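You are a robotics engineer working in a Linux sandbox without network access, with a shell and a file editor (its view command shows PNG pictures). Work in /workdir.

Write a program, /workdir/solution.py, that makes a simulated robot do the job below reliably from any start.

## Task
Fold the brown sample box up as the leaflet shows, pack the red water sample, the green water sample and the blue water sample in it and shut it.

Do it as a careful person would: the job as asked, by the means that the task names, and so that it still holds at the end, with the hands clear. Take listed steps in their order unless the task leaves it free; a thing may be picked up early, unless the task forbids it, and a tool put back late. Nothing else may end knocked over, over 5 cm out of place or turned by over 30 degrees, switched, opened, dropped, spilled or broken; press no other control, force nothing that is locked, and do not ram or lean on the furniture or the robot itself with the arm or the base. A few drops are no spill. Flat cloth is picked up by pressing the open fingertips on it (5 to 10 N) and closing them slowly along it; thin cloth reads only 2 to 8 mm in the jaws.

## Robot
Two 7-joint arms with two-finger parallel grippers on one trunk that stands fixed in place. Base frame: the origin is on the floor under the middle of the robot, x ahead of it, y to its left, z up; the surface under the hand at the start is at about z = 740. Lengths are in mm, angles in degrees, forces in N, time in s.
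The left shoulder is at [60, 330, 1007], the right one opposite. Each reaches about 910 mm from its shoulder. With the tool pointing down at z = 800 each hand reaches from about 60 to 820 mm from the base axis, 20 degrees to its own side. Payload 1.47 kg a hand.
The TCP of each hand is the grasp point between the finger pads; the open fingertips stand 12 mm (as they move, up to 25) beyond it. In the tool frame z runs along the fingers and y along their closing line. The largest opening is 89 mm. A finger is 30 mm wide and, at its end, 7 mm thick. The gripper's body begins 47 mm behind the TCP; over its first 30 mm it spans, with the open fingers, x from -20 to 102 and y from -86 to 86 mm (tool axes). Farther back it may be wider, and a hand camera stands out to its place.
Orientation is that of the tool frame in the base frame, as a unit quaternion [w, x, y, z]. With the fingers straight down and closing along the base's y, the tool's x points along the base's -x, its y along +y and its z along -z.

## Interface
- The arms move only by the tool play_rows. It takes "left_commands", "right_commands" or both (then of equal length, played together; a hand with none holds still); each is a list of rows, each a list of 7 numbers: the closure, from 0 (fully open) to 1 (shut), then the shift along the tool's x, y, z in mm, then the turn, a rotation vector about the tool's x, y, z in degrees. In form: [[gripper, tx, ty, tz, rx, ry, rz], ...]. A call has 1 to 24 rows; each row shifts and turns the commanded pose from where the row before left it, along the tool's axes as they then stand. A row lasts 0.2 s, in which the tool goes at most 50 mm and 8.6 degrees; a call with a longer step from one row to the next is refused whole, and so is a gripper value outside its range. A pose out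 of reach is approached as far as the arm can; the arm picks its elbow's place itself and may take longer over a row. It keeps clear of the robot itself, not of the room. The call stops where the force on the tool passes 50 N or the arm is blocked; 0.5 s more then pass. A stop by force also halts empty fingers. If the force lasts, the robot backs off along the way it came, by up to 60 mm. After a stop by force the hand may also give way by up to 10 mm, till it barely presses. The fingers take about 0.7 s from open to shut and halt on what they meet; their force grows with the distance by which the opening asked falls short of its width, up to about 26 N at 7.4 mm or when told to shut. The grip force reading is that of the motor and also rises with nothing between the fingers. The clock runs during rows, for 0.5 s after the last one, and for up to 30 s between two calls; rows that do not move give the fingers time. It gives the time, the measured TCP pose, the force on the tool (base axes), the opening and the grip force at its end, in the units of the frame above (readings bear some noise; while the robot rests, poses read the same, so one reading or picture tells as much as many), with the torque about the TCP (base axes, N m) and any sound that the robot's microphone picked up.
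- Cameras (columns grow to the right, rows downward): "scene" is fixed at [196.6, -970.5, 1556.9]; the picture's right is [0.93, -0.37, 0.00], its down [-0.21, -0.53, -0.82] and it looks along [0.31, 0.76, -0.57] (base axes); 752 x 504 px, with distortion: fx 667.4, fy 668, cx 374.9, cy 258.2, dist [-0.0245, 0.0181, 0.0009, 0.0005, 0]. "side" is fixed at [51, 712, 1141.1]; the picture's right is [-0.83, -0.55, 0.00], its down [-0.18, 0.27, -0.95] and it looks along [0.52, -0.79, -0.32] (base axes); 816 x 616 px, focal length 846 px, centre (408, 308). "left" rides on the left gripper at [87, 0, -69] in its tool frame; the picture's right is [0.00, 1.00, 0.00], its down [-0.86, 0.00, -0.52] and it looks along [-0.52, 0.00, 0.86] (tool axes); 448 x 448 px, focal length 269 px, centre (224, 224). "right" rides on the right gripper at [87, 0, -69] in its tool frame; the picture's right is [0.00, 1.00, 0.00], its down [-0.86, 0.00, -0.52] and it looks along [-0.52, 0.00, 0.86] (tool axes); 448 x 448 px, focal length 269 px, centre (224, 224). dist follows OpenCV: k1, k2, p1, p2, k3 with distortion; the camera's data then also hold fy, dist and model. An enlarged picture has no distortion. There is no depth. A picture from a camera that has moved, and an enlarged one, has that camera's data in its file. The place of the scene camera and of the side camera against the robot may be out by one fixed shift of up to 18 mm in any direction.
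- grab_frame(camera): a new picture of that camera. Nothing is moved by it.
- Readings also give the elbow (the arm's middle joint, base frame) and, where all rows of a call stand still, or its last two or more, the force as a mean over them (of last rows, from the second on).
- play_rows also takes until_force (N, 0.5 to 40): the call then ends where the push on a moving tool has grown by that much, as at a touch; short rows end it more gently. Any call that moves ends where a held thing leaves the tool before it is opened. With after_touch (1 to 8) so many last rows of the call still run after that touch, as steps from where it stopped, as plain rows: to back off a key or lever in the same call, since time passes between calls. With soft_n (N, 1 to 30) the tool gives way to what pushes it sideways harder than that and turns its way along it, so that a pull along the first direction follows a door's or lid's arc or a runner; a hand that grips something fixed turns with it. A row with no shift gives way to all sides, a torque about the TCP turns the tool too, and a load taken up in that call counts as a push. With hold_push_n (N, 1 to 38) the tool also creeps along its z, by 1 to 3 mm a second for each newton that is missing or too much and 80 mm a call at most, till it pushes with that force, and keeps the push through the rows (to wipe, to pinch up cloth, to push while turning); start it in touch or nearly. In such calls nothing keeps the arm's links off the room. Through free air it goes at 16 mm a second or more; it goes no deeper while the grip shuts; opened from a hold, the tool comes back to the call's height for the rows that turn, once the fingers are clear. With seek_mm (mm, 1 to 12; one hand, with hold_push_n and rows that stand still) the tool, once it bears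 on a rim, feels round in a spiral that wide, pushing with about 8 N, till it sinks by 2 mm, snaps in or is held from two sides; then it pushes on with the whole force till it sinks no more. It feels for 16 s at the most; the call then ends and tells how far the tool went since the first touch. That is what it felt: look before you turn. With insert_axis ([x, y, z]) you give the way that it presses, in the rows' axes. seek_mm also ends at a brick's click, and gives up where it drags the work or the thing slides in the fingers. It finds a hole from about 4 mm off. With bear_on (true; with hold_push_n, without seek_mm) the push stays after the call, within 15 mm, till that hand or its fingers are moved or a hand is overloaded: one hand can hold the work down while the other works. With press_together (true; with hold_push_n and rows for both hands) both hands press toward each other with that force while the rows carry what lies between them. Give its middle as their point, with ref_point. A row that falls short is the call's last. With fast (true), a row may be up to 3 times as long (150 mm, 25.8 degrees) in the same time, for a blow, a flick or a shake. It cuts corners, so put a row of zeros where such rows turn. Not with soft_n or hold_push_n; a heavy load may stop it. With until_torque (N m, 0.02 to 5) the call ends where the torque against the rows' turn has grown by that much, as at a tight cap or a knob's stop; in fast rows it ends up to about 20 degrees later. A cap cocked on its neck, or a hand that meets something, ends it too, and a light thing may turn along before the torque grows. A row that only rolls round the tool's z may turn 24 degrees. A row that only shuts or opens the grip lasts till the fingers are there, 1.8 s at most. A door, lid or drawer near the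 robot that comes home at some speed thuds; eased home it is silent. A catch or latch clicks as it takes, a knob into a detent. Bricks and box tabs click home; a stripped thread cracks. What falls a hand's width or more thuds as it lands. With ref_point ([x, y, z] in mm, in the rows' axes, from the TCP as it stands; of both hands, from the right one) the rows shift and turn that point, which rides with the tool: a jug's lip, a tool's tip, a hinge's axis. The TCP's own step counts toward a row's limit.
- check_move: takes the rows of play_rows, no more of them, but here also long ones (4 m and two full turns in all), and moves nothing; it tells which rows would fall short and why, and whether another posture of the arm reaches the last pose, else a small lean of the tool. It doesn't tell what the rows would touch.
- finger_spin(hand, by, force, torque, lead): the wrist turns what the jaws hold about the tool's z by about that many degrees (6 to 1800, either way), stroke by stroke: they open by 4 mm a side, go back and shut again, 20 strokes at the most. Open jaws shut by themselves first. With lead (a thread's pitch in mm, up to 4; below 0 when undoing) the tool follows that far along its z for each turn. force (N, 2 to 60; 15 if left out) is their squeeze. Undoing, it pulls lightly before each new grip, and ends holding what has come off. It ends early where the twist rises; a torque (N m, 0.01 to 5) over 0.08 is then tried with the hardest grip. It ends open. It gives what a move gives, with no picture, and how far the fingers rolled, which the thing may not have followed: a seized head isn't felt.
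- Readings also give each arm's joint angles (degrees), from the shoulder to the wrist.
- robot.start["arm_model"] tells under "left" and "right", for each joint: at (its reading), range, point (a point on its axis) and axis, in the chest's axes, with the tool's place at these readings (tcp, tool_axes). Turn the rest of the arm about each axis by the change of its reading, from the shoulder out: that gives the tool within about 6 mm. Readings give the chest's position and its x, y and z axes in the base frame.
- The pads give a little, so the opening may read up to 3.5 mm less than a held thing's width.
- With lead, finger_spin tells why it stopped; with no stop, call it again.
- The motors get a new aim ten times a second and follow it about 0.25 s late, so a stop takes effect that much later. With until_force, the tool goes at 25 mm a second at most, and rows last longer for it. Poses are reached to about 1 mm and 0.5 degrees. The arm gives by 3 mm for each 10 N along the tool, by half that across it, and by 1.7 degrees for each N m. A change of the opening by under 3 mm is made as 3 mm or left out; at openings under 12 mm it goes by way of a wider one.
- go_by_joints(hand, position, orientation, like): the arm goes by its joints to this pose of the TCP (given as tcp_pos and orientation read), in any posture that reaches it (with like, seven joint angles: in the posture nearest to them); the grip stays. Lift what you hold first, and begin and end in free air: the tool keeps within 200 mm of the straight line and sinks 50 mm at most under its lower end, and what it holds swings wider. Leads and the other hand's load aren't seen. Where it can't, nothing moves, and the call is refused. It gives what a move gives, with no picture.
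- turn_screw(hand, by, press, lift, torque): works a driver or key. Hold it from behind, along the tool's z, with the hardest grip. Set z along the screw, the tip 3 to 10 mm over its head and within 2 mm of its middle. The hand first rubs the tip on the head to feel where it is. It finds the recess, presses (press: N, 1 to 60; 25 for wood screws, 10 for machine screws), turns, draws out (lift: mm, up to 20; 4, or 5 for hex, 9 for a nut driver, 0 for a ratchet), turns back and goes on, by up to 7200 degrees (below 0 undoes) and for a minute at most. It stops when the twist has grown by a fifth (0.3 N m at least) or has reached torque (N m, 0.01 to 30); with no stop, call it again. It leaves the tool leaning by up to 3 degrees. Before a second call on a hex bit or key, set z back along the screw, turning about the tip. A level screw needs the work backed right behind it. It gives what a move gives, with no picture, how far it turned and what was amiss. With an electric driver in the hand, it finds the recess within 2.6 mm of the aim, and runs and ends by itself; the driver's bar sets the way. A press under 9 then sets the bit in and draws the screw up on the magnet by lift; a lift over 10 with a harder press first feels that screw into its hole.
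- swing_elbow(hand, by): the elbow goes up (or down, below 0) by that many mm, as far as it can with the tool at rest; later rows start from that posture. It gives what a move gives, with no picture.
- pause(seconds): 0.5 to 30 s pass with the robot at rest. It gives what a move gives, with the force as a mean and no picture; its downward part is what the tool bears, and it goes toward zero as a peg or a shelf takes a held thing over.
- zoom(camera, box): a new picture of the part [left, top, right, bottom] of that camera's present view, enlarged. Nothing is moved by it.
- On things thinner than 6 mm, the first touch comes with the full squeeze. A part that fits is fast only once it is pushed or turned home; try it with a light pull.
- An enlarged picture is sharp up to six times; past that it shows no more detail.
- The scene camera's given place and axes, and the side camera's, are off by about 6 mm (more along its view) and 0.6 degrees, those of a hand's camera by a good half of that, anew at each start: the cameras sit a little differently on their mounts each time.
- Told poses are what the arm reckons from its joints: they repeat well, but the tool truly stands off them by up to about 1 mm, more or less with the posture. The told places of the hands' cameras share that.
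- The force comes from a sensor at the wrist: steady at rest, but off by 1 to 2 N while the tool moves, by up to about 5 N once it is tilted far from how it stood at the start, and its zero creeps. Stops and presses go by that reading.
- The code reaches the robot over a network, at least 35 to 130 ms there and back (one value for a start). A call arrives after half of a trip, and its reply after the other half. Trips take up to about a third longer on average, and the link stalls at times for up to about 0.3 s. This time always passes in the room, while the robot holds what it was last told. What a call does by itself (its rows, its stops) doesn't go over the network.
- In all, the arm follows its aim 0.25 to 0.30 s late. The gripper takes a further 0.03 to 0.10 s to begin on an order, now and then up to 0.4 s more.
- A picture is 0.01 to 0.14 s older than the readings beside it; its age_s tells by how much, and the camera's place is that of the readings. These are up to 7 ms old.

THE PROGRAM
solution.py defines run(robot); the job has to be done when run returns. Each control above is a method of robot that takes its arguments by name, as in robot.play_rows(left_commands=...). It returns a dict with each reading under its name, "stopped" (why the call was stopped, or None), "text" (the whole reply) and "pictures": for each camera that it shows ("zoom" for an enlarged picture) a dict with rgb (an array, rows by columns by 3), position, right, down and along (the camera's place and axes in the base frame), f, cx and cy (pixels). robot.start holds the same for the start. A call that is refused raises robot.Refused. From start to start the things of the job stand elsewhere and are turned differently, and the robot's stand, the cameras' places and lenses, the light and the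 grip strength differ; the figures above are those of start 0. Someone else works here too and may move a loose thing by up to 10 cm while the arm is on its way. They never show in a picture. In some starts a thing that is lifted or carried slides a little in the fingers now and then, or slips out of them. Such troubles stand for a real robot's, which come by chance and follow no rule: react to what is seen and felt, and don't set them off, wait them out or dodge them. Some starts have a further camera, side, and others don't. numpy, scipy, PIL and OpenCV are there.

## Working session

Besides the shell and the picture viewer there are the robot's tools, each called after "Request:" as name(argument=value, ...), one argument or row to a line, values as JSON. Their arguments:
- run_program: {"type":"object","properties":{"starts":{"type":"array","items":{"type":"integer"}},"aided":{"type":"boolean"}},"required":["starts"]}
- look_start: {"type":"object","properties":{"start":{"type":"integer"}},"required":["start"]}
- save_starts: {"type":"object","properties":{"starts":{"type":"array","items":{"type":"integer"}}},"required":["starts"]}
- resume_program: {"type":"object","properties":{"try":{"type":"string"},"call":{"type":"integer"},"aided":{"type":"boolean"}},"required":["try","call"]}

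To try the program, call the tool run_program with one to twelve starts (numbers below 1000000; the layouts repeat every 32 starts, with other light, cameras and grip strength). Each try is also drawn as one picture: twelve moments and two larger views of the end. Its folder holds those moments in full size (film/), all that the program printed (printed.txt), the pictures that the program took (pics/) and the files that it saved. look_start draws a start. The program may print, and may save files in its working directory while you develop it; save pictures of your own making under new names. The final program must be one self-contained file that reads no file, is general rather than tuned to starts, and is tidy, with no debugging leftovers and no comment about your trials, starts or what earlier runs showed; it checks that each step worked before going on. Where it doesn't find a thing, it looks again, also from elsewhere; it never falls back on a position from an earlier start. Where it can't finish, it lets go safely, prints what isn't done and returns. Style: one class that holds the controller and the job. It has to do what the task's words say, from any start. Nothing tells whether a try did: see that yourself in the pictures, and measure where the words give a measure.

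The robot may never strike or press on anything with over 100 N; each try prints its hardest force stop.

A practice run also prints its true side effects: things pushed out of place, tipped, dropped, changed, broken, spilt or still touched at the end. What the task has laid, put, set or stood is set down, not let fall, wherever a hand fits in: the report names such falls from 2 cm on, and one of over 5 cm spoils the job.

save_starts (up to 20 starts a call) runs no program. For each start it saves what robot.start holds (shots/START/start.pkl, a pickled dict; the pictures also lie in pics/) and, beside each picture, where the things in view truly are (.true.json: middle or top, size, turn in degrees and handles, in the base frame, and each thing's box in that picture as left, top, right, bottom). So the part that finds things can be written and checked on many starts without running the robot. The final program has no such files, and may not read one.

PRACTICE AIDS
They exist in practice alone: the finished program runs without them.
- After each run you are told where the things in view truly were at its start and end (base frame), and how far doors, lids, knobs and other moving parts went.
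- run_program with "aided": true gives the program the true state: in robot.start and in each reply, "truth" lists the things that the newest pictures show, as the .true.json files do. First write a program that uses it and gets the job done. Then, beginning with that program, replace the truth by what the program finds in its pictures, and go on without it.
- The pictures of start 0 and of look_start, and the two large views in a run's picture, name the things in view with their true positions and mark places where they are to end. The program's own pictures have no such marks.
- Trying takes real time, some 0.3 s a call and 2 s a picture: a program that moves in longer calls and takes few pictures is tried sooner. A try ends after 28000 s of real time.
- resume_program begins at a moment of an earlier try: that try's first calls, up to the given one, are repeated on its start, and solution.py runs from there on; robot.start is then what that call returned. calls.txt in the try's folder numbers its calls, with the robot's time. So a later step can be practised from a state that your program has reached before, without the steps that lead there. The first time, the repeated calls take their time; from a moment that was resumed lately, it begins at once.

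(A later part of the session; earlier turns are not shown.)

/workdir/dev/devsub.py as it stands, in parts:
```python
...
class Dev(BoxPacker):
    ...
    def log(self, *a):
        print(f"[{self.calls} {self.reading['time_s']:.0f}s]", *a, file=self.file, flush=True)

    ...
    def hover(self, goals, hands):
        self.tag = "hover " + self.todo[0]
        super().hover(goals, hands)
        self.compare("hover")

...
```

```bash
cd /workdir
cat > brief.sh <<'EOF'
#!/bin/bash
# brief.sh RUN [from] [to]: key lines
sed -n "/####.*${2:-.}/,/####.*${3:-zzz}/p" runs/$1/log.txt | grep "##" | grep -v -E "## (hover.*[0-9]  true|peek|grip|carried)" | sed -E 's/ at \[[^]]*\] [-0-9.]+//; s/err \[[^]]*\] [-0-9.]+//; s/^\[([0-9]+) [0-9]+s\] #+ */\1 /; s/fold the //; s/array//g; s/  +/ /g; s/stopped in row/row/' | cut -c1-${W:-110} | tr '\n' ';'; echo
EOF
cat > detail.sh <<'EOF'
#!/bin/bash
# detail.sh RUN from to
sed -n "/####.*$2/,/####.*$3/p" runs/$1/log.txt | grep -v -E "elbows|agreement" | sed -E 's/^\[([0-9]+) [0-9]+s\]/\1/; s/\[ +/[/g; s/  +/ /g' | awk '/peek/{sub(/.*peek/,""); printf " |%s",$0; next}{printf "\n%s",substr($0,1,115)}'; echo
EOF
chmod +x brief.sh detail.sh; ./detail.sh 054_start1 "wall top" zzz | sed -n '5,75p' | grep -v -E " 30[0-9]\.?[0-9]?\]"; ./brief.sh 054_start10 "inner wall"
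```

```text
237 ## hover at [570.5 56.1] -211.2 err [0.3 0.1] 0.1 true Ls=81 Rs=78 Lf=89 Rf=97 Lb=88 Rb=90 A=51 B=14 C=79
238 3 r tip [1. 35.5 11.6] e [0.9 -0.4 -0.1] F [-0.5 0.4 0.9] w 0.0 0.0 g 19.0
238 ## pair 16 left 1 right 18
239 5 r tip [0.4 35.1 8.2] e [0.4 -0.7 -3.5] F [1.3 7.2 27.9] w 0.0 0.0 g 17.0
240 1 l tip [46.2 -81.8 105.5] e [1.1 -0.7 -0.5] F [-0.2 -0.2 0.5] w 88.9 88.9 g 0.1
241 4 l tip [46.2 -66.5 40.5] e [1.1 -0.4 -0.5] F [-0. -0.1 0.3] w 88.9 88.9 g 0.0
242 14 l tip [45.5 -51.3 56.3] e [0.3 -0.5 0.7] F [0. -2.3 2. ] w 49.1 48.7 g 0.5 | Ls=81 Rs=78 Lf=90 Rf=98 A=89 B=14 C=79
244 3 l tip [46. -54. 43.8] e [0.9 -1.2 0.2] F [0.3 -2.5 2.4] w 40.8 40.0 g 0.7 | Ls=81 Rs=78 Lf=89 Rf=97 A=88 B=14 C=82
246 3 l tip [45.8 -51.4 40.5] e [0.5 1.9 11.1] F [7.4 1.9 21.5] w 39.3 35.0 g 9.9 | Ls=80 Rs=80 Lf=103 Rf=102 A=92 B=10 C=90
248 wait l tip [46.2 -54.6 29.5] e [1.1 -0.8 0.7] F [0.7 -2.6 3.2] w 34.8 35.0 g 1.1 | Ls=84 Rs=85 Lf=89 Rf=93 A=89 B=19 C=106
250 3 l tip [45.6 -58.4 21.5] e [0.6 -0.3 2.9] F [1.2 -1.6 6.8] w 22.9 21.5 g 2.9 | Ls=86 Rs=86 Lf=90 Rf=90 A=90 B=29 C=123
252 3 l tip [44.9 -63.7 17.3] e [0.1 3.3 1.6] F [0.4 2.7 4. ] w 12.7 2.0 g 14.0 | Ls=87 Rs=87 Lf=90 Rf=90 A=91 B=49 C=124
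254 wait l tip [44.6 -65.6 16. ] e [-0.2 1.4 0.2] F [-1.4 2.5 2.1] w 9.1 2.0 g 16.9 | Ls=87 Rs=87 Lf=90 Rf=90 A=91 B=58 C=121
256 3 r tip [1.1 36.2 60. ] e [0.9 0.7 -8.5] F [-0.2 0.2 0.1] w 0.0 0.0 g 18.5
257 6 r tip [-4. 26.7 63.9] e [55.2 92.3 -3.1] F [-0.9 0.3 0.5] w 0.0 0.0 g 18.7
257 ## SHORT right hand out of reach, approached as far as the arm can: row 1 (row 1: joint 7 at its end (1 is at t
259 5 r tip [-3.8 26.4 65.1] e [55.5 92. -1.9] F [-0.7 0.4 0.9] w 0.0 0.0 g 18.8
259 ## SHORT right hand out of reach, approached as far as the arm can: row 1 (row 1: joint 7 at its end (1 is at t
261 5 r tip [-3.8 26.4 65.1] e [55.5 92. -1.9] F [-0.6 0.4 0.8] w 0.0 0.0 g 19.1
261 ## SHORT right hand out of reach, approached as far as the arm can: row 1 (row 1: joint 7 at its end (1 is at t
262 ## TROUBLE a hand does not get to its place
263 1 l tip [46.1 -67.6 14.7] e [0.1 -0.1 -1.1] F [0.4 -0.1 0.1] w 23.9 23.1 g 0.4
264 1 r tip [-3.8 26. 64.4] e [-0.1 -0.1 -0.1] F [-0.5 0.3 0.8] w 14.0 14.0 g 0.0
265 2 l tip [45.7 -67.7 92.1] e [-0.3 -0.1 -0.8] F [0.2 0. 0.1] w 24.4 23.1 g 2.0
266 1 r tip [-4.9 26.5 78.1] e [-1.1 0.5 -15.4] F [-0.6 0.2 0.5] w 14.0 14.0 g 0.2
266 ## SHORT right hand out of reach, approached as far as the arm can: row 1 (row 1: joint 7 at its end (1 is at t
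267 1 r tip [-6.4 28.2 93.8] e [-1.5 1.8 0.3] F [-0.8 0.5 0.6] w 14.0 14.0 g 0.1
273 ## check at [567.3 69.5] -212.3 A=53 B=26 C=81 Ls=86 Rs=80 Lb=92 Rb=90 Lf=89 Rf=97 err [0.6 -0.5] 0.7 true Ls=8
274 6 l tip [44.6 -81.8 105. ] e [-0.4 -0.7 -1. ] F [-0. -0.4 0.4] w 88.9 88.9 g 0.0
274 10 r tip [2.4 37.4 77.2] e [2.4 1.4 -1. ] F [-0.4 0.5 0.9] w 0.0 0.0 g 18.7
276 1 l tip [44.4 -81.8 105. ] e [-0.6 -0.6 -1. ] F [0. -0.2 0.6] w 88.9 88.9 g 0.1
276 1 r tip [-0.3 36.2 78.4] e [-0.5 0.3 0.1] F [-0.6 0.4 0.4] w 0.0 0.0 g 17.9
278 ## hover at [567. 70.] -212.4 err [0.2 -0. ] 0.4 true Ls=87 Rs=88 Lf=88 Rf=88 Lb=88 Rb=90 A=53 B=32 C=82
279 3 r tip [-0.5 36.1 12.2] e [-0.6 0.3 0.5] F [-0.7 0.3 0.8] w 0.0 0.0 g 17.6
279 ## pair 18 left 1 right 18
280 5 r tip [-0.6 35.6 8.2] e [-0.7 -0.3 -3.5] F [1.4 8.7 26.9] w 0.0 0.0 g 16.7
281 1 l tip [44.8 -80.7 105.6] e [-0.2 0.5 -0.4] F [0. -0.2 0.5] w 88.9 88.9 g 0.1
282 4 l tip [45.2 -65.6 40.8] e [0.2 0.5 -0.2] F [-0.2 -0.2 0.4] w 88.9 88.9 g 0.1
283 14 l tip [44.9 -51.1 55.2] e [0. -0.3 -0.6] F [-0.1 -2.6 -0.5] w 49.7 48.7 g 1.5 | Ls=87 Rs=88 Lf=92 Rf=92 A=91 B=32 C=82
285 3 l tip [44.2 -54.7 45.4] e [-0.7 -1.9 1.7] F [-0.6 -2.8 2.2] w 41.1 40.0 g 1.0 | Ls=87 Rs=88 Lf=89 Rf=92 A=88 B=32 C=82
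287 3 l tip [44.1 -55.9 31.1] e [-0.9 -2.1 2.1] F [0.8 -4.3 3.4] w 35.6 35.0 g 2.7 | Ls=87 Rs=88 Lf=89 Rf=92 A=86 B=35 C=89
289 3 l tip [43.7 -59.4 20.6] e [-1.1 -1.3 2. ] F [0.2 -3.3 4.1] w 22.1 21.5 g 2.1 | Ls=87 Rs=88 Lf=89 Rf=90 A=89 B=43 C=112
291 3 l tip [43.9 -64.7 18.1] e [-0.9 2.2 2.3] F [2.9 1.2 7.3] w 9.1 2.0 g 17.6 | Ls=88 Rs=88 Lf=90 Rf=90 A=91 B=56 C=122
293 3 r tip [-0.3 36.1 60. ] e [0. 0.4 -8.5] F [-0.9 0.5 0.8] w 0.0 0.0 g 17.8
294 6 r tip [-5.8 25.4 65.8] e [53.2 91.1 -1.3] F [-1. 0.6 0.5] w 0.0 0.0 g 18.1
294 ## SHORT right hand out of reach, approached as far as the arm can: row 1 (row 1: joint 7 at its end (1 is at t
296 5 r tip [-5.6 24.7 65.8] e [53.4 90.4 -1.3] F [-0.8 0.3 0.5] w 0.0 0.0 g 17.9
296 ## SHORT right hand out of reach, approached as far as the arm can: row 1 (row 1: joint 7 at its end (1 is at t
298 5 r tip [-5.7 24.7 65.7] e [53.4 90.4 -1.4] F [-0.9 0.6 0.5] w 0.0 0.0 g 18.2
298 ## SHORT right hand out of reach, approached as far as the arm can: row 1 (row 1: joint 7 at its end (1 is at t
299 ## TROUBLE a hand does not get to its place
300 1 l tip [42.9 -65.8 18. ] e [-0.2 -0.2 0.1] F [-0.3 0.4 1.4] w 23.7 23.1 g 0.9
301 1 r tip [-5.6 24.5 65.1] e [0.1 0.1 0. ] F [-0.9 0.4 0.5] w 14.0 14.0 g 0.1
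302 2 l tip [44.2 -67.4 75. ] e [1.1 -1.9 -3.4] F [-0.1 0. -0.1] w 23.9 23.1 g 1.6
303 1 r tip [-5.9 24.3 79.5] e [-0.2 -0.1 0.4] F [-0.5 0.3 0.5] w 14.0 14.0 g 0.0
304 1 l tip [44.3 -67.3 78.1] e [0.1 0.2 -0.2] F [-0.1 0.1 0. ] w 21.3 23.1 g 1.8
308 ## check at [559.5 79. ] -213.8 A=52 B=32 C=83 Ls=87 Rs=88 Lb=96 Rb=90 Lf=88 Rf=88 err [0.4 -0.7] 0.2 true Ls=8
309 6 l tip [45.2 -79.6 106.4] e [0.2 1.5 0.4] F [-0.1 0. 0.6] w 88.9 88.9 g 0.3
309 6 r tip [0.6 45.3 79. ] e [0.6 0.5 0.1] F [-1.1 0.8 0.8] w 0.0 0.0 g 19.0
311 1 l tip [44.7 -81.1 106.2] e [-0.3 0. 0.2] F [-0.1 -0.3 0.5] w 88.9 88.9 g 0.0
311 1 r tip [0.5 45.1 79. ] e [0.6 0.4 0.1] F [-1.1 0.9 0.6] w 0.0 0.0 g 18.9
313 ## hover at [558.5 79.7] -213.6 err [-0.7 0.1] 0.2 true Ls=88 Rs=88 Lf=88 Rf=88 Lb=88 Rb=90 A=53 B=32 C=82
314 3 r tip [0.2 45. 11. ] e [0.1 0.3 -0. ] F [-0.6 0.9 0.4] w 0.0 0.0 g 18.8
314 ## pair 25 left 1 right 21
315 5 r tip [-0.9 43. 5.6] e [-0.8 -1.4 -5.7] F [1.9 10.3 27.6] w 0.0 0.0 g 18.7
167 inner wall;171 pair 30 right 0 left 21;186 check C=59 B=30 true Ls=82 Rs=81 Lf=91 Rf=74 Lb=89 Rb=93 B=40 C=50;190 pair 30 right 0 left 21;209 check C=76 B=12 true Ls=85 Rs=87 Lf=91 Rf=76 Lb=89 Rb=93 A=22 B=78;213 pair 30 right 0 left 21;233 check C=-3 B=86 true Ls=88 Rs=87 Lf=91 Rf=78 Lb=89 Rb=93 A=27 B=78;237 pair 30 right 0 left 21;265 check C=32 B=97 VISION-OFF true Ls=87 Rs=85 Lf=91 Rf=83 Lb=89 Rb=93 A=51 B=67 C=22;266 END ['inner wall', 'front wall', 'wall top', 'left wing', 'right wing', 'flap', 'back wall', 'lid'];
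```

```bash
cd /workdir && wc -l src/*.py && cat src/00_head.py src/10_arms.py
```

```text
  204 src/00_head.py
  335 src/10_arms.py
   56 src/20_box.py
  250 src/25_see.py
  250 src/30_fold.py
  105 src/40_lid.py
  103 src/50_samples.py
   99 src/60_place.py
  154 src/70_job.py
    4 src/90_run.py
 1560 total
"""Folds the sample box, packs the three water samples and shuts it.

Box frame: origin on the table under the middle of the box's floor, x across the blank, y towards the lid, z up.
Lengths are in mm, angles in degrees, forces in N.
"""
import itertools
import re
from contextlib import contextmanager
from types import SimpleNamespace

import cv2
import numpy as np
from scipy import ndimage, optimize
from scipy.spatial import distance
from scipy.spatial.transform import Rotation

HANDS = ("left", "right")
UP = np.array([0.0, 0.0, 1.0])
TABLE = 740.0
FULL_OPEN = 88.9
FINGER_HALF, FINGER_THICK = 15.0, 7.0
HOLD, BITE, SEAT = 28.0, 9.5, 40.0  # forces: holding the blank, catching an edge, seating the tabs
GIVE_ACROSS, GIVE_ALONG = 0.53, 0.3  # mm that a fingertip yields per newton

CARD = 2.6
HALF_X, HALF_Y, WALL = 81.5, 66.5, 43.0
EAR_HINGE = 63.3
LID_HALF, LID_HINGE, FLAP_HINGE = 77.0, 109.6, 232.6
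TUCK = 7.0  # how far the flap is pushed beyond its place, for what card and fingers yield
SAMPLE, SAMPLE_LENGTH = 28.0, 75.0
SLOTS = {"red": -45.0, "green": 0.0, "blue": 45.0}
SIDES = {"left": -1, "right": 1}
EARS = [f"{side} {end} ear" for end in ("back", "front") for side in SIDES]

# The steps in their order, named after the panel that they move, and the angles at which they leave the creases.
FOLDS = {
    **{f"{side} side": {f"{side} side": 90.0, f"{side} front ear": -18.0, f"{side} back ear": -18.0} for side in SIDES},
    **{ear: {ear: 87.0} for ear in EARS},
    "inner wall": {"inner wall": 76.0, "wall top": 9.0},
    "front wall": {"front wall": 51.0},
    "wall top": dict.fromkeys(["front wall", "wall top", "inner wall", "left side", "right side", *EARS], 90.0),
    **{f"{side} wing": {f"{side} wing": 92.0} for side in SIDES},
    "flap": {"flap": 56.0},
    "back wall": {"back wall": 49.0, "lid": 23.0},
    "lid": {"back wall": 88.0, "lid": 94.0, "flap": 86.0},
}

# Places from which the hands look at a spot: how far ahead of it, how far to their own side, and their heading.
VIEWPOINTS = ((-30, 190, 90), (0, 230, 200), (40, 160, 20))


def blank_panels():
    """Each panel's parent, a point on its crease, the way from the crease to its edge, and its outline when flat."""
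    def mirrored(half):
        return half + [(-x, y) for x, y in reversed(half)]

    panels = {
        "floor": (None, (0, 0), (1, 0), mirrored([(81.5, -66.5), (81.5, 66.5)])),
        "front wall": ("floor", (0, -66.5), (0, -1), mirrored([(83, -109.6), (83, -66.5)])),
        "wall top": ("front wall", (0, -109.6), (0, -1), mirrored([(79, -116.5), (79, -109.6)])),
        "inner wall": ("wall top", (0, -116.5), (0, -1),
                       mirrored([(28, -158.5), (28, -161.3), (62, -161.3), (62, -158.5), (76, -158.5), (79, -116.5)])),
        "back wall": ("floor", (0, 66.5), (0, 1), mirrored([(81.5, 66.5), (81.5, 109.6)])),
        "lid": ("back wall", (0, 109.6), (0, 1), mirrored([(77, 109.6), (77, 232.6)])),
        "flap": ("lid", (0, 232.6), (0, 1), mirrored([(72, 232.6), (61, 267)])),
    }
    for name, s in (("left", -1), ("right", 1)):
        for part, parent, crease, out, outline in (
                ("side", "floor", (81.5, 0), (1, 0), [(81.5, -63.3), (124.5, -63.3), (124.5, 63.3), (81.5, 63.3)]),
                ("front ear", name + " side", (103, -63.3), (0, -1),
                 [(84.5, -119.6), (113, -119.6), (123, -100), (123, -63.3), (84.5, -63.3)]),
                ("back ear", name + " side", (103, 63.3), (0, 1),
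                 [(84.5, 63.3), (123, 63.3), (123, 94), (113, 113), (84.5, 113)]),
                ("wing", "lid", (77, 186), (1, 0),
                 [(77, 114), (87, 118.5), (97, 128.5), (107.5, 144), (112, 160), (112, 213), (77, 226)])):
            panels[f"{name} {part}"] = (parent, (s * crease[0], crease[1]), (s * out[0], out[1]),
                                        [(s * x, y) for x, y in outline[::s]])
    return panels


def rim_points(panels):
    """Points along the outlines of the flat panels: the panel's number, the point and the way the outline runs."""
    rows = []
    for number, (_, _, _, outline) in enumerate(panels.values()):
        corners = np.array(outline, float)
        for a, b in zip(corners, np.roll(corners, -1, axis=0)):
            length = np.linalg.norm(b - a)
            count = int(length / 6)
            rows += [(number, *(a + (b - a) * (k + 0.5) / count), 0, *(b - a) / length, 0) for k in range(count)]
    rows = np.array(rows)
    return rows[:, 0].astype(int), rows[:, 1:4], rows[:, 4:7]


PANELS = blank_panels()
NAMES = list(PANELS)
RIM_PANEL, RIM_POINT, RIM_WAY = rim_points(PANELS)
# Points round the coloured parts of a lying sample: its label, and the rim of its cap.
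SAMPLE_POINTS = np.array([*((x, y, z) for x, z in ((-36, 27.5), (18, 27.5), (18, 0.5), (-16, 0.5)) for y in (-13.5, 13.5)),
                          *((37.5, 11 * np.cos(a), 14 + 11 * np.sin(a)) for a in np.arange(12) * np.pi / 6)])
CELL = 4.0
MAP = np.stack(np.meshgrid(np.arange(120, 1040, CELL), np.arange(-600, 600, CELL)), -1)


class Trouble(Exception):
    """A step that could not be completed."""


def vec(*values):
    return np.array(values, float)


def unit(v):
    return np.asarray(v, float) / np.linalg.norm(v)


def sin(angle):
    return np.sin(np.radians(angle))


def cos(angle):
    return np.cos(np.radians(angle))


def wrap(angle):
    return (angle + 180.0) % 360.0 - 180.0


def heading(v):
    return float(np.degrees(np.arctan2(v[1], v[0])))


def level(angle):
    return vec(cos(angle), sin(angle), 0.0)


def turn(rotvec):
    return Rotation.from_rotvec(rotvec, degrees=True).as_matrix()


def turn_of(matrix):
    return Rotation.from_matrix(matrix).as_rotvec(degrees=True)


def tool_axes(spin, lean=(0.0, 0.0, 0.0)):
    """Fingers down with the camera towards the heading `spin`, then the wrist leant along the level vector `lean`."""
    x = level(spin)
    return turn(np.cross(UP, lean)) @ np.column_stack([x, np.cross(-UP, x), -UP])


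def spin_and_lean(axes):
    side = np.cross(UP, -axes[:, 2])
    size = np.linalg.norm(side)
    tilt = side / size * np.degrees(np.arctan2(size, -axes[2, 2])) if size > 1e-9 else np.zeros(3)
    return heading(turn(-tilt) @ axes[:, 0]), np.cross(tilt, UP)


def tip_reach(opening):
    """How far the fingertips stand beyond the TCP: the fingers swing on 55 mm links."""
    return np.sqrt(55.0 ** 2 - (opening / 2 - 9.0) ** 2) - 30.0


def grip_pose(point, axes, opening, towards=None):
    """The pose that brings the middle between the tips to `point`, or the pad's end of the finger lying `towards`."""
    offset = axes[:, 2] * tip_reach(opening)
    if towards is not None:
        offset = offset + axes[:, 1] * np.sign(axes[:, 1] @ towards) * opening / 2
    return point - offset, axes, opening


def hand_balls(opening):
    """Balls (x, y, z, radius) in the tool frame that cover the hand."""
    half, tip = opening / 2, tip_reach(opening)
    balls = [(87, 0, -76, 21), (60, 0, -100, 10), (-50, 0, -112, 27), (0, 0, -66, 22), (0, 0, -135, 42),
             (0, 0, -170, 43), (0, 0, -210, 45), (0, 0, -250, 47)]
    for s in (-1, 1):
        balls += [(x, s * (half + 4), tip - 6, 6) for x in (-9, 0, 9)]
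        balls += [(x, s * (half + 7), tip - back, 8) for x in (-7, 7) for back in (16, 29)]
        balls += [(0, s * (half + 12), tip - 44, 14), (0, s * (half + 26), tip - 59, 13),
                  (0, s * (44 + 0.66 * half), -50 - 0.2 * half, 13), (0, s * 31, -68, 24), (0, s * 22, -102, 33)]
    return np.array(balls, float)


def pick(image, pixels):
    """The image's values at fractional (column, row) places; zero outside it."""
    return ndimage.map_coordinates(image, [pixels[..., 1], pixels[..., 0]], order=1)


def slope_of(image):
    return np.stack(np.gradient(image)[::-1], -1)


def gap_between(a, b):
    a, b = a.reshape(-1, 4), b.reshape(-1, 4)
    return float((distance.cdist(a[:, :3], b[:, :3]) - a[:, 3:] - b[:, 3]).min())


def outside(polygon, points):
    """How far level points lie outside a convex polygon."""
    return vec(*(-cv2.pointPolygonTest(polygon, (float(x), float(y)), True) for x, y in points))


class BoxPacker:
    """The controller of both arms, and the job."""

    def __init__(self, robot):
        self.robot, self.reading, self.model = robot, robot.start, robot.start["arm_model"]
        self.chest = vec(*self.reading["chest position"]), np.array(self.reading["chest axes"], float).T
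        self.aim = {hand: self.pose(hand) for hand in HANDS}
        self.bearing, self.carrier, self.girth = set(), None, 68.0
        self.table, self.borders, self.leaflet = TABLE, [], None
        self.mounts = {hand: np.zeros(6) for hand in HANDS}
        self.centre, self.yaw, self.angles = vec(500, 0), 0.0, {}
        self.samples, self.packed = {}, set()
        self.todo = list(FOLDS)

    # ---- Arm control. A pose is (TCP, tool axes, opening). ----

    def pose(self, hand):
        w, x, y, z = self.reading[hand + "_orientation"]
        return (vec(*self.reading[hand + "_tcp_pos"]), Rotation.from_quat([x, y, z, w]).as_matrix(),
                float(np.clip(self.reading[hand + "_grip_width"], 0.0, FULL_OPEN)))

    def force(self, hand):
        return vec(*self.reading[hand + "_ft_force"])

    def joints(self, hand):
        return vec(*self.reading[hand + "_joint angles"])

    def resync(self, hand):
        self.aim[hand] = self.pose(hand)[:2] + (self.aim[hand][2],)

    def play(self, tracks, **options):
        """Plays one pose per row for each hand; returns why it was stopped, or None."""
        count = max(map(len, tracks.values()))
        for first in range(0, count, 24):
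            commands = {}
            for hand, track in tracks.items():
                rows = []
                for pose in (list(track) + [track[-1]] * (count - len(track)))[first:first + 24]:
                    point, axes, _ = self.aim[hand]
                    closure = np.clip(1 - pose[2] / FULL_OPEN, 0, 1)
                    rows.append([float(v) for v in (closure, *(axes.T @ (pose[0] - point)), *turn_of(axes.T @ pose[1]))])
                    self.aim[hand] = pose
                commands[hand + "_commands"] = rows
            self.reading = self.robot.play_rows(**commands, **options)
            if self.reading["stopped"]:
                row = re.search(r"row (\d+)", self.reading["stopped"])
                self.rows_done = first + (int(row.group(1)) if row else len(rows))
                for hand, track in tracks.items():
                    self.aim[hand] = self.pose(hand)[:2] + (track[min(self.rows_done, len(track)) - 1][2],)
                return self.reading["stopped"]
        return None

    def stroke(self, hand, track):
        """Plays a track to its end; card may come and go between the fingers on the way."""
        while True:
            track = self.between(self.aim[hand], track[:1]) + list(track[1:])
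            stop = self.play({hand: track})
            if stop is None:
                return
            if "held thing" not in stop:
                raise Trouble(f"the {hand} hand is blocked")
            track = track[min(self.rows_done, len(track) - 1):]

    @staticmethod
    def between(start, goals, step=45.0, degrees=8.0):
        """Rows along straight lines from `start` through the goals."""
        track = []
        for goal in goals:
            shift, rotation = goal[0] - start[0], turn_of(start[1].T @ goal[1])
            count = int(np.ceil(max(np.linalg.norm(shift) / step, np.linalg.norm(rotation) / degrees, 1)))
            for k in np.arange(1, count + 1) / count:
                track.append((start[0] + k * shift, start[1] @ turn(k * rotation), start[2] + k * (goal[2] - start[2])))
            start = goal
        return track

    def move(self, hand, goals, step=45.0):
        self.stroke(hand, self.between(self.aim[hand], goals, step))

    def shifted(self, hand, shift):
        point, axes, opening = self.aim[hand]
        return point + shift, axes, opening

    def set_opening(self, hand, opening):
        self.play({hand: [self.aim[hand][:2] + (opening,)]})

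    def wait(self, seconds):
        self.reading = self.robot.pause(seconds=seconds)

    def touch(self, hand, shift, force=3.0, step=2.0):
        """Moves by up to `shift` until something is felt; tells whether it was."""
        before, way = self.force(hand), unit(shift)
        if self.play({hand: self.between(self.aim[hand], [self.shifted(hand, shift)], step)}, until_force=force) is None:
            return False
        give = GIVE_ALONG if abs(way[2]) > 0.7 else GIVE_ACROSS
        self.aim[hand] = self.shifted(hand, way * give * max(0.0, (before - self.force(hand)) @ way))
        return True

    def bear_down(self, hand, force):
        """Presses straight down from just above a surface and keeps pressing."""
        down = [float(v) for v in -self.aim[hand][1][2]]
        for _ in range(3):
            self.play({hand: [self.aim[hand]] * 5}, hold_push_n=force, bear_on=True, insert_axis=down)
            self.resync(hand)
            self.aim[hand] = self.shifted(hand, -UP * GIVE_ALONG * self.force(hand)[2])
            self.bearing.add(hand)
            if self.force(hand)[2] > 0.7 * force:
                return
        raise Trouble("the holding hand finds nothing to press on")

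    def heard(self, sound):
        return sum(line.count(sound) for line in self.reading["text"].splitlines() if line.startswith("heard"))

    def settle(self, hands):
        """In free air the readings show the true commanded pose; tells whether that is where it was meant to be."""
        there = True
        for hand in hands:
            (point, axes, _), (aim, aim_axes, _) = self.pose(hand), self.aim[hand]
            if np.linalg.norm(point - aim) > 1.5 or np.linalg.norm(turn_of(axes.T @ aim_axes)) > 0.8:
                self.resync(hand)
                there = False
        return there

    # ---- Kinematics, for choosing how to hold the hands. ----

    def forward(self, hand, joints):
        """TCP, tool axes, joint points and joint axes for a batch of joint angles."""
        model = self.model[hand]
        count = len(joints)
        rotation, shift = np.tile(self.chest[1], (count, 1, 1)), np.tile(self.chest[0], (count, 1))
        points, axes = [], []
        for k in range(7):
            point, axis = vec(*model["point"][k]), unit(model["axis"][k])
            points.append(rotation @ point + shift)
            axes.append(rotation @ axis)
            rotation = rotation @ turn(np.outer(joints[:, k] - model["at"][k], axis))
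            shift = points[-1] - rotation @ point
        return (rotation @ vec(*model["tcp"]) + shift, rotation @ np.array(model["tool_axes"]).T,
                np.stack(points, 1), np.stack(axes, 1))

    def inverse(self, hand, poses):
        """Elbow-up joint angles for each pose, the joint points, and a margin that is negative out of reach."""
        goal, goal_axes = np.array([p[0] for p in poses]), np.array([p[1] for p in poses])
        model = self.model[hand]
        shoulder = self.chest[0] + self.chest[1] @ model["point"][0]
        sense = np.sign(model["axis"][0][2])
        wrist = goal - 247.0 * goal_axes[:, :, 2] - shoulder
        bearing = np.degrees(np.arctan2(wrist[:, 1], wrist[:, 0]))
        joints = np.tile(vec(0, 10, 0, 110, 0, 60, 0), (len(poses), 1))
        joints[:, 0] = sense * bearing
        seed_axes = self.forward(hand, joints)[1]
        roll = np.einsum("nij,ni->nj", seed_axes, goal_axes[:, :, 0])
        joints[:, 6] = sense * np.degrees(np.arctan2(roll[:, 1], roll[:, 0]))
        free = [0, 1, 3, 4, 5, 6]
        for _ in range(18):
            tcp, axes, points, joint_axes = self.forward(hand, joints)
            error = np.hstack([goal - tcp, 200 * np.radians(turn_of(goal_axes @ axes.transpose(0, 2, 1)))])
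            jacobian = np.concatenate([np.cross(joint_axes, tcp[:, None] - points), 200 * joint_axes], 2)[:, free]
            normal = jacobian @ jacobian.transpose(0, 2, 1) + 100.0 * np.eye(6)
            change = np.degrees(np.linalg.solve(normal, jacobian @ error[:, :, None])[:, :, 0])
            joints[:, free] += change / np.maximum(1, np.abs(change).max(1, keepdims=True) / 25)
        joints[:, 6] = wrap(joints[:, 6])
        limits = np.array(model["range"])
        margin = np.minimum(joints - limits[:, 0], limits[:, 1] - joints).min(1)
        margin = np.minimum(margin, 636.0 - np.linalg.norm(points[:, 5] - points[:, 1], axis=1))
        miss = np.linalg.norm(error, axis=1)
        return joints, points, np.where(miss > 3, -10 - miss, margin)

    def arm_balls(self, pose, points=None):
        """Balls in the base frame that cover the hand and, given the joint points, the forearm with room to spare."""
        balls = hand_balls(pose[2])
        balls[:, :3] = balls[:, :3] @ pose[1].T + pose[0]
        if points is None:
            return balls
        along = points[3] - points[5]
        bend = points[3] + 77.0 * unit(np.cross(along, np.cross(points[3] - points[1], along)))
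        forearm = [*np.linspace(points[5], bend, 6), points[3]]
        return np.vstack([balls, np.column_stack([forearm, np.full(len(forearm), self.girth)])])

    def arm_at(self, hand, pose):
        return self.arm_balls(pose, self.inverse(hand, [pose])[1][0])

    def rate(self, hand, options, obstacles=None):
        """For each option (a list of poses, entered from above): its margin to the arm's limits and to obstacles,
        and the arm's balls over the first pose and at each pose."""
        height = self.headroom()
        options = [[self.raised(option[0], height), *option] for option in options]
        joints, points, margins = self.inverse(hand, [pose for option in options for pose in option])
        rated, first = [], 0
        for option in options:
            part = slice(first, first + len(option))
            margin = margins[part].min() if np.ptp(joints[part, 6]) < 200 else -10.0
            first, balls = part.stop, None
            if margin > 0:
                balls = np.array([self.arm_balls(pose, p) for pose, p in zip(option, points[part])])
                margin = min(margin, self.room_gap(balls.reshape(-1, 4)))
            if obstacles is not None and margin > 0:
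                margin = min(margin, 4 * gap_between(balls, obstacles))
            rated.append((margin, balls))
        return rated

    def efforts(self, hand, options):
        """A small cost for turning the wrist from where it is to the start of each option."""
        return 0.02 * np.abs(self.inverse(hand, [option[0] for option in options])[0][:, 6] - self.joints(hand)[6])

    def choose_one(self, options, obstacles=(), costs=0.0):
        """The best option for either hand while the other one rests, or None."""
        best = None
        for hand, other in (HANDS, HANDS[::-1]):
            rated = self.rate(hand, options, np.vstack([*obstacles, self.arm_at(other, self.rest_pose(other))]))
            for index, ((margin, _), cost) in enumerate(zip(rated, self.efforts(hand, options) + costs)):
                score = min(margin, 20.0) - cost
                if margin > 0 and (best is None or score > best.score):
                    best = SimpleNamespace(score=score, hand=hand, index=index)
        return best

    def beside(self, hand, options, other, pose):
        """The margin of each option of a hand while the other one stands at `pose`."""
        obstacle = self.arm_at(other, pose)
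        return [min(margin, gap_between(balls, obstacle), 25.0) if margin > 0 else margin
                for margin, balls in self.rate(hand, options)]

    def choose_pair(self, step):
        """The best way to share a step between a working hand and a holding hand, or None."""
        best, obstacles = None, self.box_balls()
        for worker, holder in (HANDS, HANDS[::-1]):
            works = self.rate(worker, step.options)
            if max(margin for margin, _ in works) <= 0:
                continue
            holds = list(zip(self.rate(holder, step.holds, obstacles), self.efforts(holder, step.holds)))
            for index, ((work_margin, work_balls), effort) in enumerate(zip(works, self.efforts(worker, step.options))):
                if work_margin > 0 and step.helps:
                    work_margin = min(work_margin, max(self.beside(holder, step.helps[index], worker, step.options[index][-1])))
                for hold, ((hold_margin, hold_balls), hold_effort) in enumerate(holds):
                    margin, cost = min(work_margin, hold_margin, 30.0), effort + hold_effort
                    if margin > 0 and (best is None or margin - cost > best.score):
                        margin = min(margin, gap_between(work_balls[0], hold_balls[0]),
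                                     gap_between(work_balls[:step.held and step.held + 1], hold_balls[1]))
                        if margin > 0 and (best is None or margin - cost > best.score):
                            best = SimpleNamespace(score=margin - cost, margin=margin, worker=worker, index=index,
                                                   holder=holder, hold=hold, balls=np.vstack([work_balls, hold_balls]))
        return best

    def room_gap(self, balls):
        """How clear the balls are of the leaflet and the table; low fingertips must have the table under them."""
        bottoms = balls[:, 2] - balls[:, 3] - self.table
        return min((self.off_leaflet(balls[:, :3]) - balls[:, 3]).min(), 2 * bottoms[balls[:, 3] > 8].min(),
                   2 * self.on_table(balls[bottoms < 9]).min(initial=999.0))

    # ---- Travel through free air. ----

    def raised(self, pose, height):
        """The pose lifted until no part of the hand is lower than `height` over the table."""
        balls = self.arm_balls(pose)
        lift = self.table + height - (balls[:, 2] - balls[:, 3]).min()
        return pose[0] + UP * max(lift, 0.0), pose[1], pose[2]

    def flight(self, hand, stops, step, degrees):
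        """Rows through the stops, the wrist turning the way round that its last joint allows."""
        rolls = self.inverse(hand, stops)[0][:, 6]
        rolls[0] += 360 * np.round((self.joints(hand)[6] - rolls[0]) / 360)
        sense = -np.sign(self.model[hand]["axis"][0][2])
        track = []
        for a, b, roll in zip(stops, stops[1:], np.diff(rolls)):
            (spin, lean), (end_spin, end_lean) = spin_and_lean(a[1]), spin_and_lean(b[1])
            change = sense * roll + wrap(end_spin - spin - sense * roll)
            rotation = abs(change) + np.linalg.norm(end_lean - lean)
            count = int(np.ceil(max(np.linalg.norm(b[0] - a[0]) / step, rotation / degrees, 1)))
            for k in np.arange(1, count + 1) / count:
                track.append((a[0] + k * (b[0] - a[0]), tool_axes(spin + k * change, lean + k * (end_lean - lean)), b[2]))
        return track

    def rest_pose(self, hand, like=None):
        side = 1 if hand == "left" else -1
        like = like or self.aim[hand]
        point = vec(300, side * 400, self.table + 280)
        bearing = heading(point - vec(60, side * 330, 0))
        spin = bearing + np.clip(wrap(spin_and_lean(like[1])[0] - bearing), -140, 140)
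        return point, tool_axes(spin), like[2]

    def lift_off(self, hands, height=None):
        """Lifts the hands straight up."""
        tracks, height = {}, height or self.headroom()
        for hand in hands:
            goal = self.raised(self.aim[hand], height)
            if goal[0][2] > self.aim[hand][0][2] + 1:
                ease = [self.shifted(hand, 12 * UP)] if hand in self.bearing else []
                tracks[hand] = self.between(self.aim[hand], ease + [goal])
        if tracks:
            self.play(tracks)
            self.bearing -= set(tracks)
            self.settle(tracks)

    def travel(self, goals, height=None, gentle=False):
        """Brings the hands over their goals, at least `height` above the table all the way."""
        height = height or self.headroom()
        self.lift_off(goals, height)
        goals = {hand: self.raised(goal, height) for hand, goal in goals.items()}
        step, degrees = (35.0, 8.0) if gentle else (60.0, 17.0)
        for _ in range(3):
            ways, best = [], None
            for hand in HANDS:
                start, tracks = self.aim[hand], [[self.aim[hand]]]
                if hand in goals:
                    detour = vec(370, -250 * SIDES[hand], self.table + 230), *self.rest_pose(hand, goals[hand])[1:]
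                    routes = [[], [detour], [(detour[0], *start[1:]), detour]]
                    tracks = [self.flight(hand, [start, *route, goals[hand]], step, degrees) for route in routes]
                    tracks = [[start] + [self.raised(pose, height) for pose in track] for track in tracks]
                ways.append([])
                for track in tracks:
                    balls = [self.arm_balls(pose, points) for pose, points in zip(track, self.inverse(hand, track)[1])]
                    ways[-1] += [(track[:1] * delay + track[1:], balls[:1] * (delay + 1) + balls[1:]) for delay in (0, 4, 10)]
            for pair in sorted(itertools.product(*ways), key=lambda pair: max(len(track) for track, _ in pair)):
                gap = self.flight_gap([balls for _, balls in pair])
                if best is None or gap > best[0] + 1:
                    best = gap, {hand: track for hand, (track, _) in zip(HANDS, pair) if hand in goals}
                if gap > 10:
                    break
            self.play(best[1], **({} if gentle else {"fast": True}))
            if self.settle(goals):
                return
            self.raise_elbows()
        self.girth += 8.0
        raise Trouble("a hand does not get to its place")

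    def raise_elbows(self):
        """The arms let their elbows drift sideways, whereas the plans count on raised ones."""
        for hand in HANDS:
            drift = self.inverse(hand, [self.pose(hand)])[1][0, 3] - self.reading[hand + "_elbow"]
            if np.linalg.norm(drift) > 70 and drift[2] > 5:
                self.reading = self.robot.swing_elbow(hand=hand, by=float(drift[2]))

    def flight_gap(self, ways):
        """The least gap between the arms, and between them and the leaflet, as they fly these ways together."""
        gap = np.inf
        for k in range(max(map(len, ways))):
            a, b = (way[min(k, len(way) - 1)] for way in ways)
            gap = min(gap, gap_between(a, b), self.room_gap(a), self.room_gap(b))
        return gap
```

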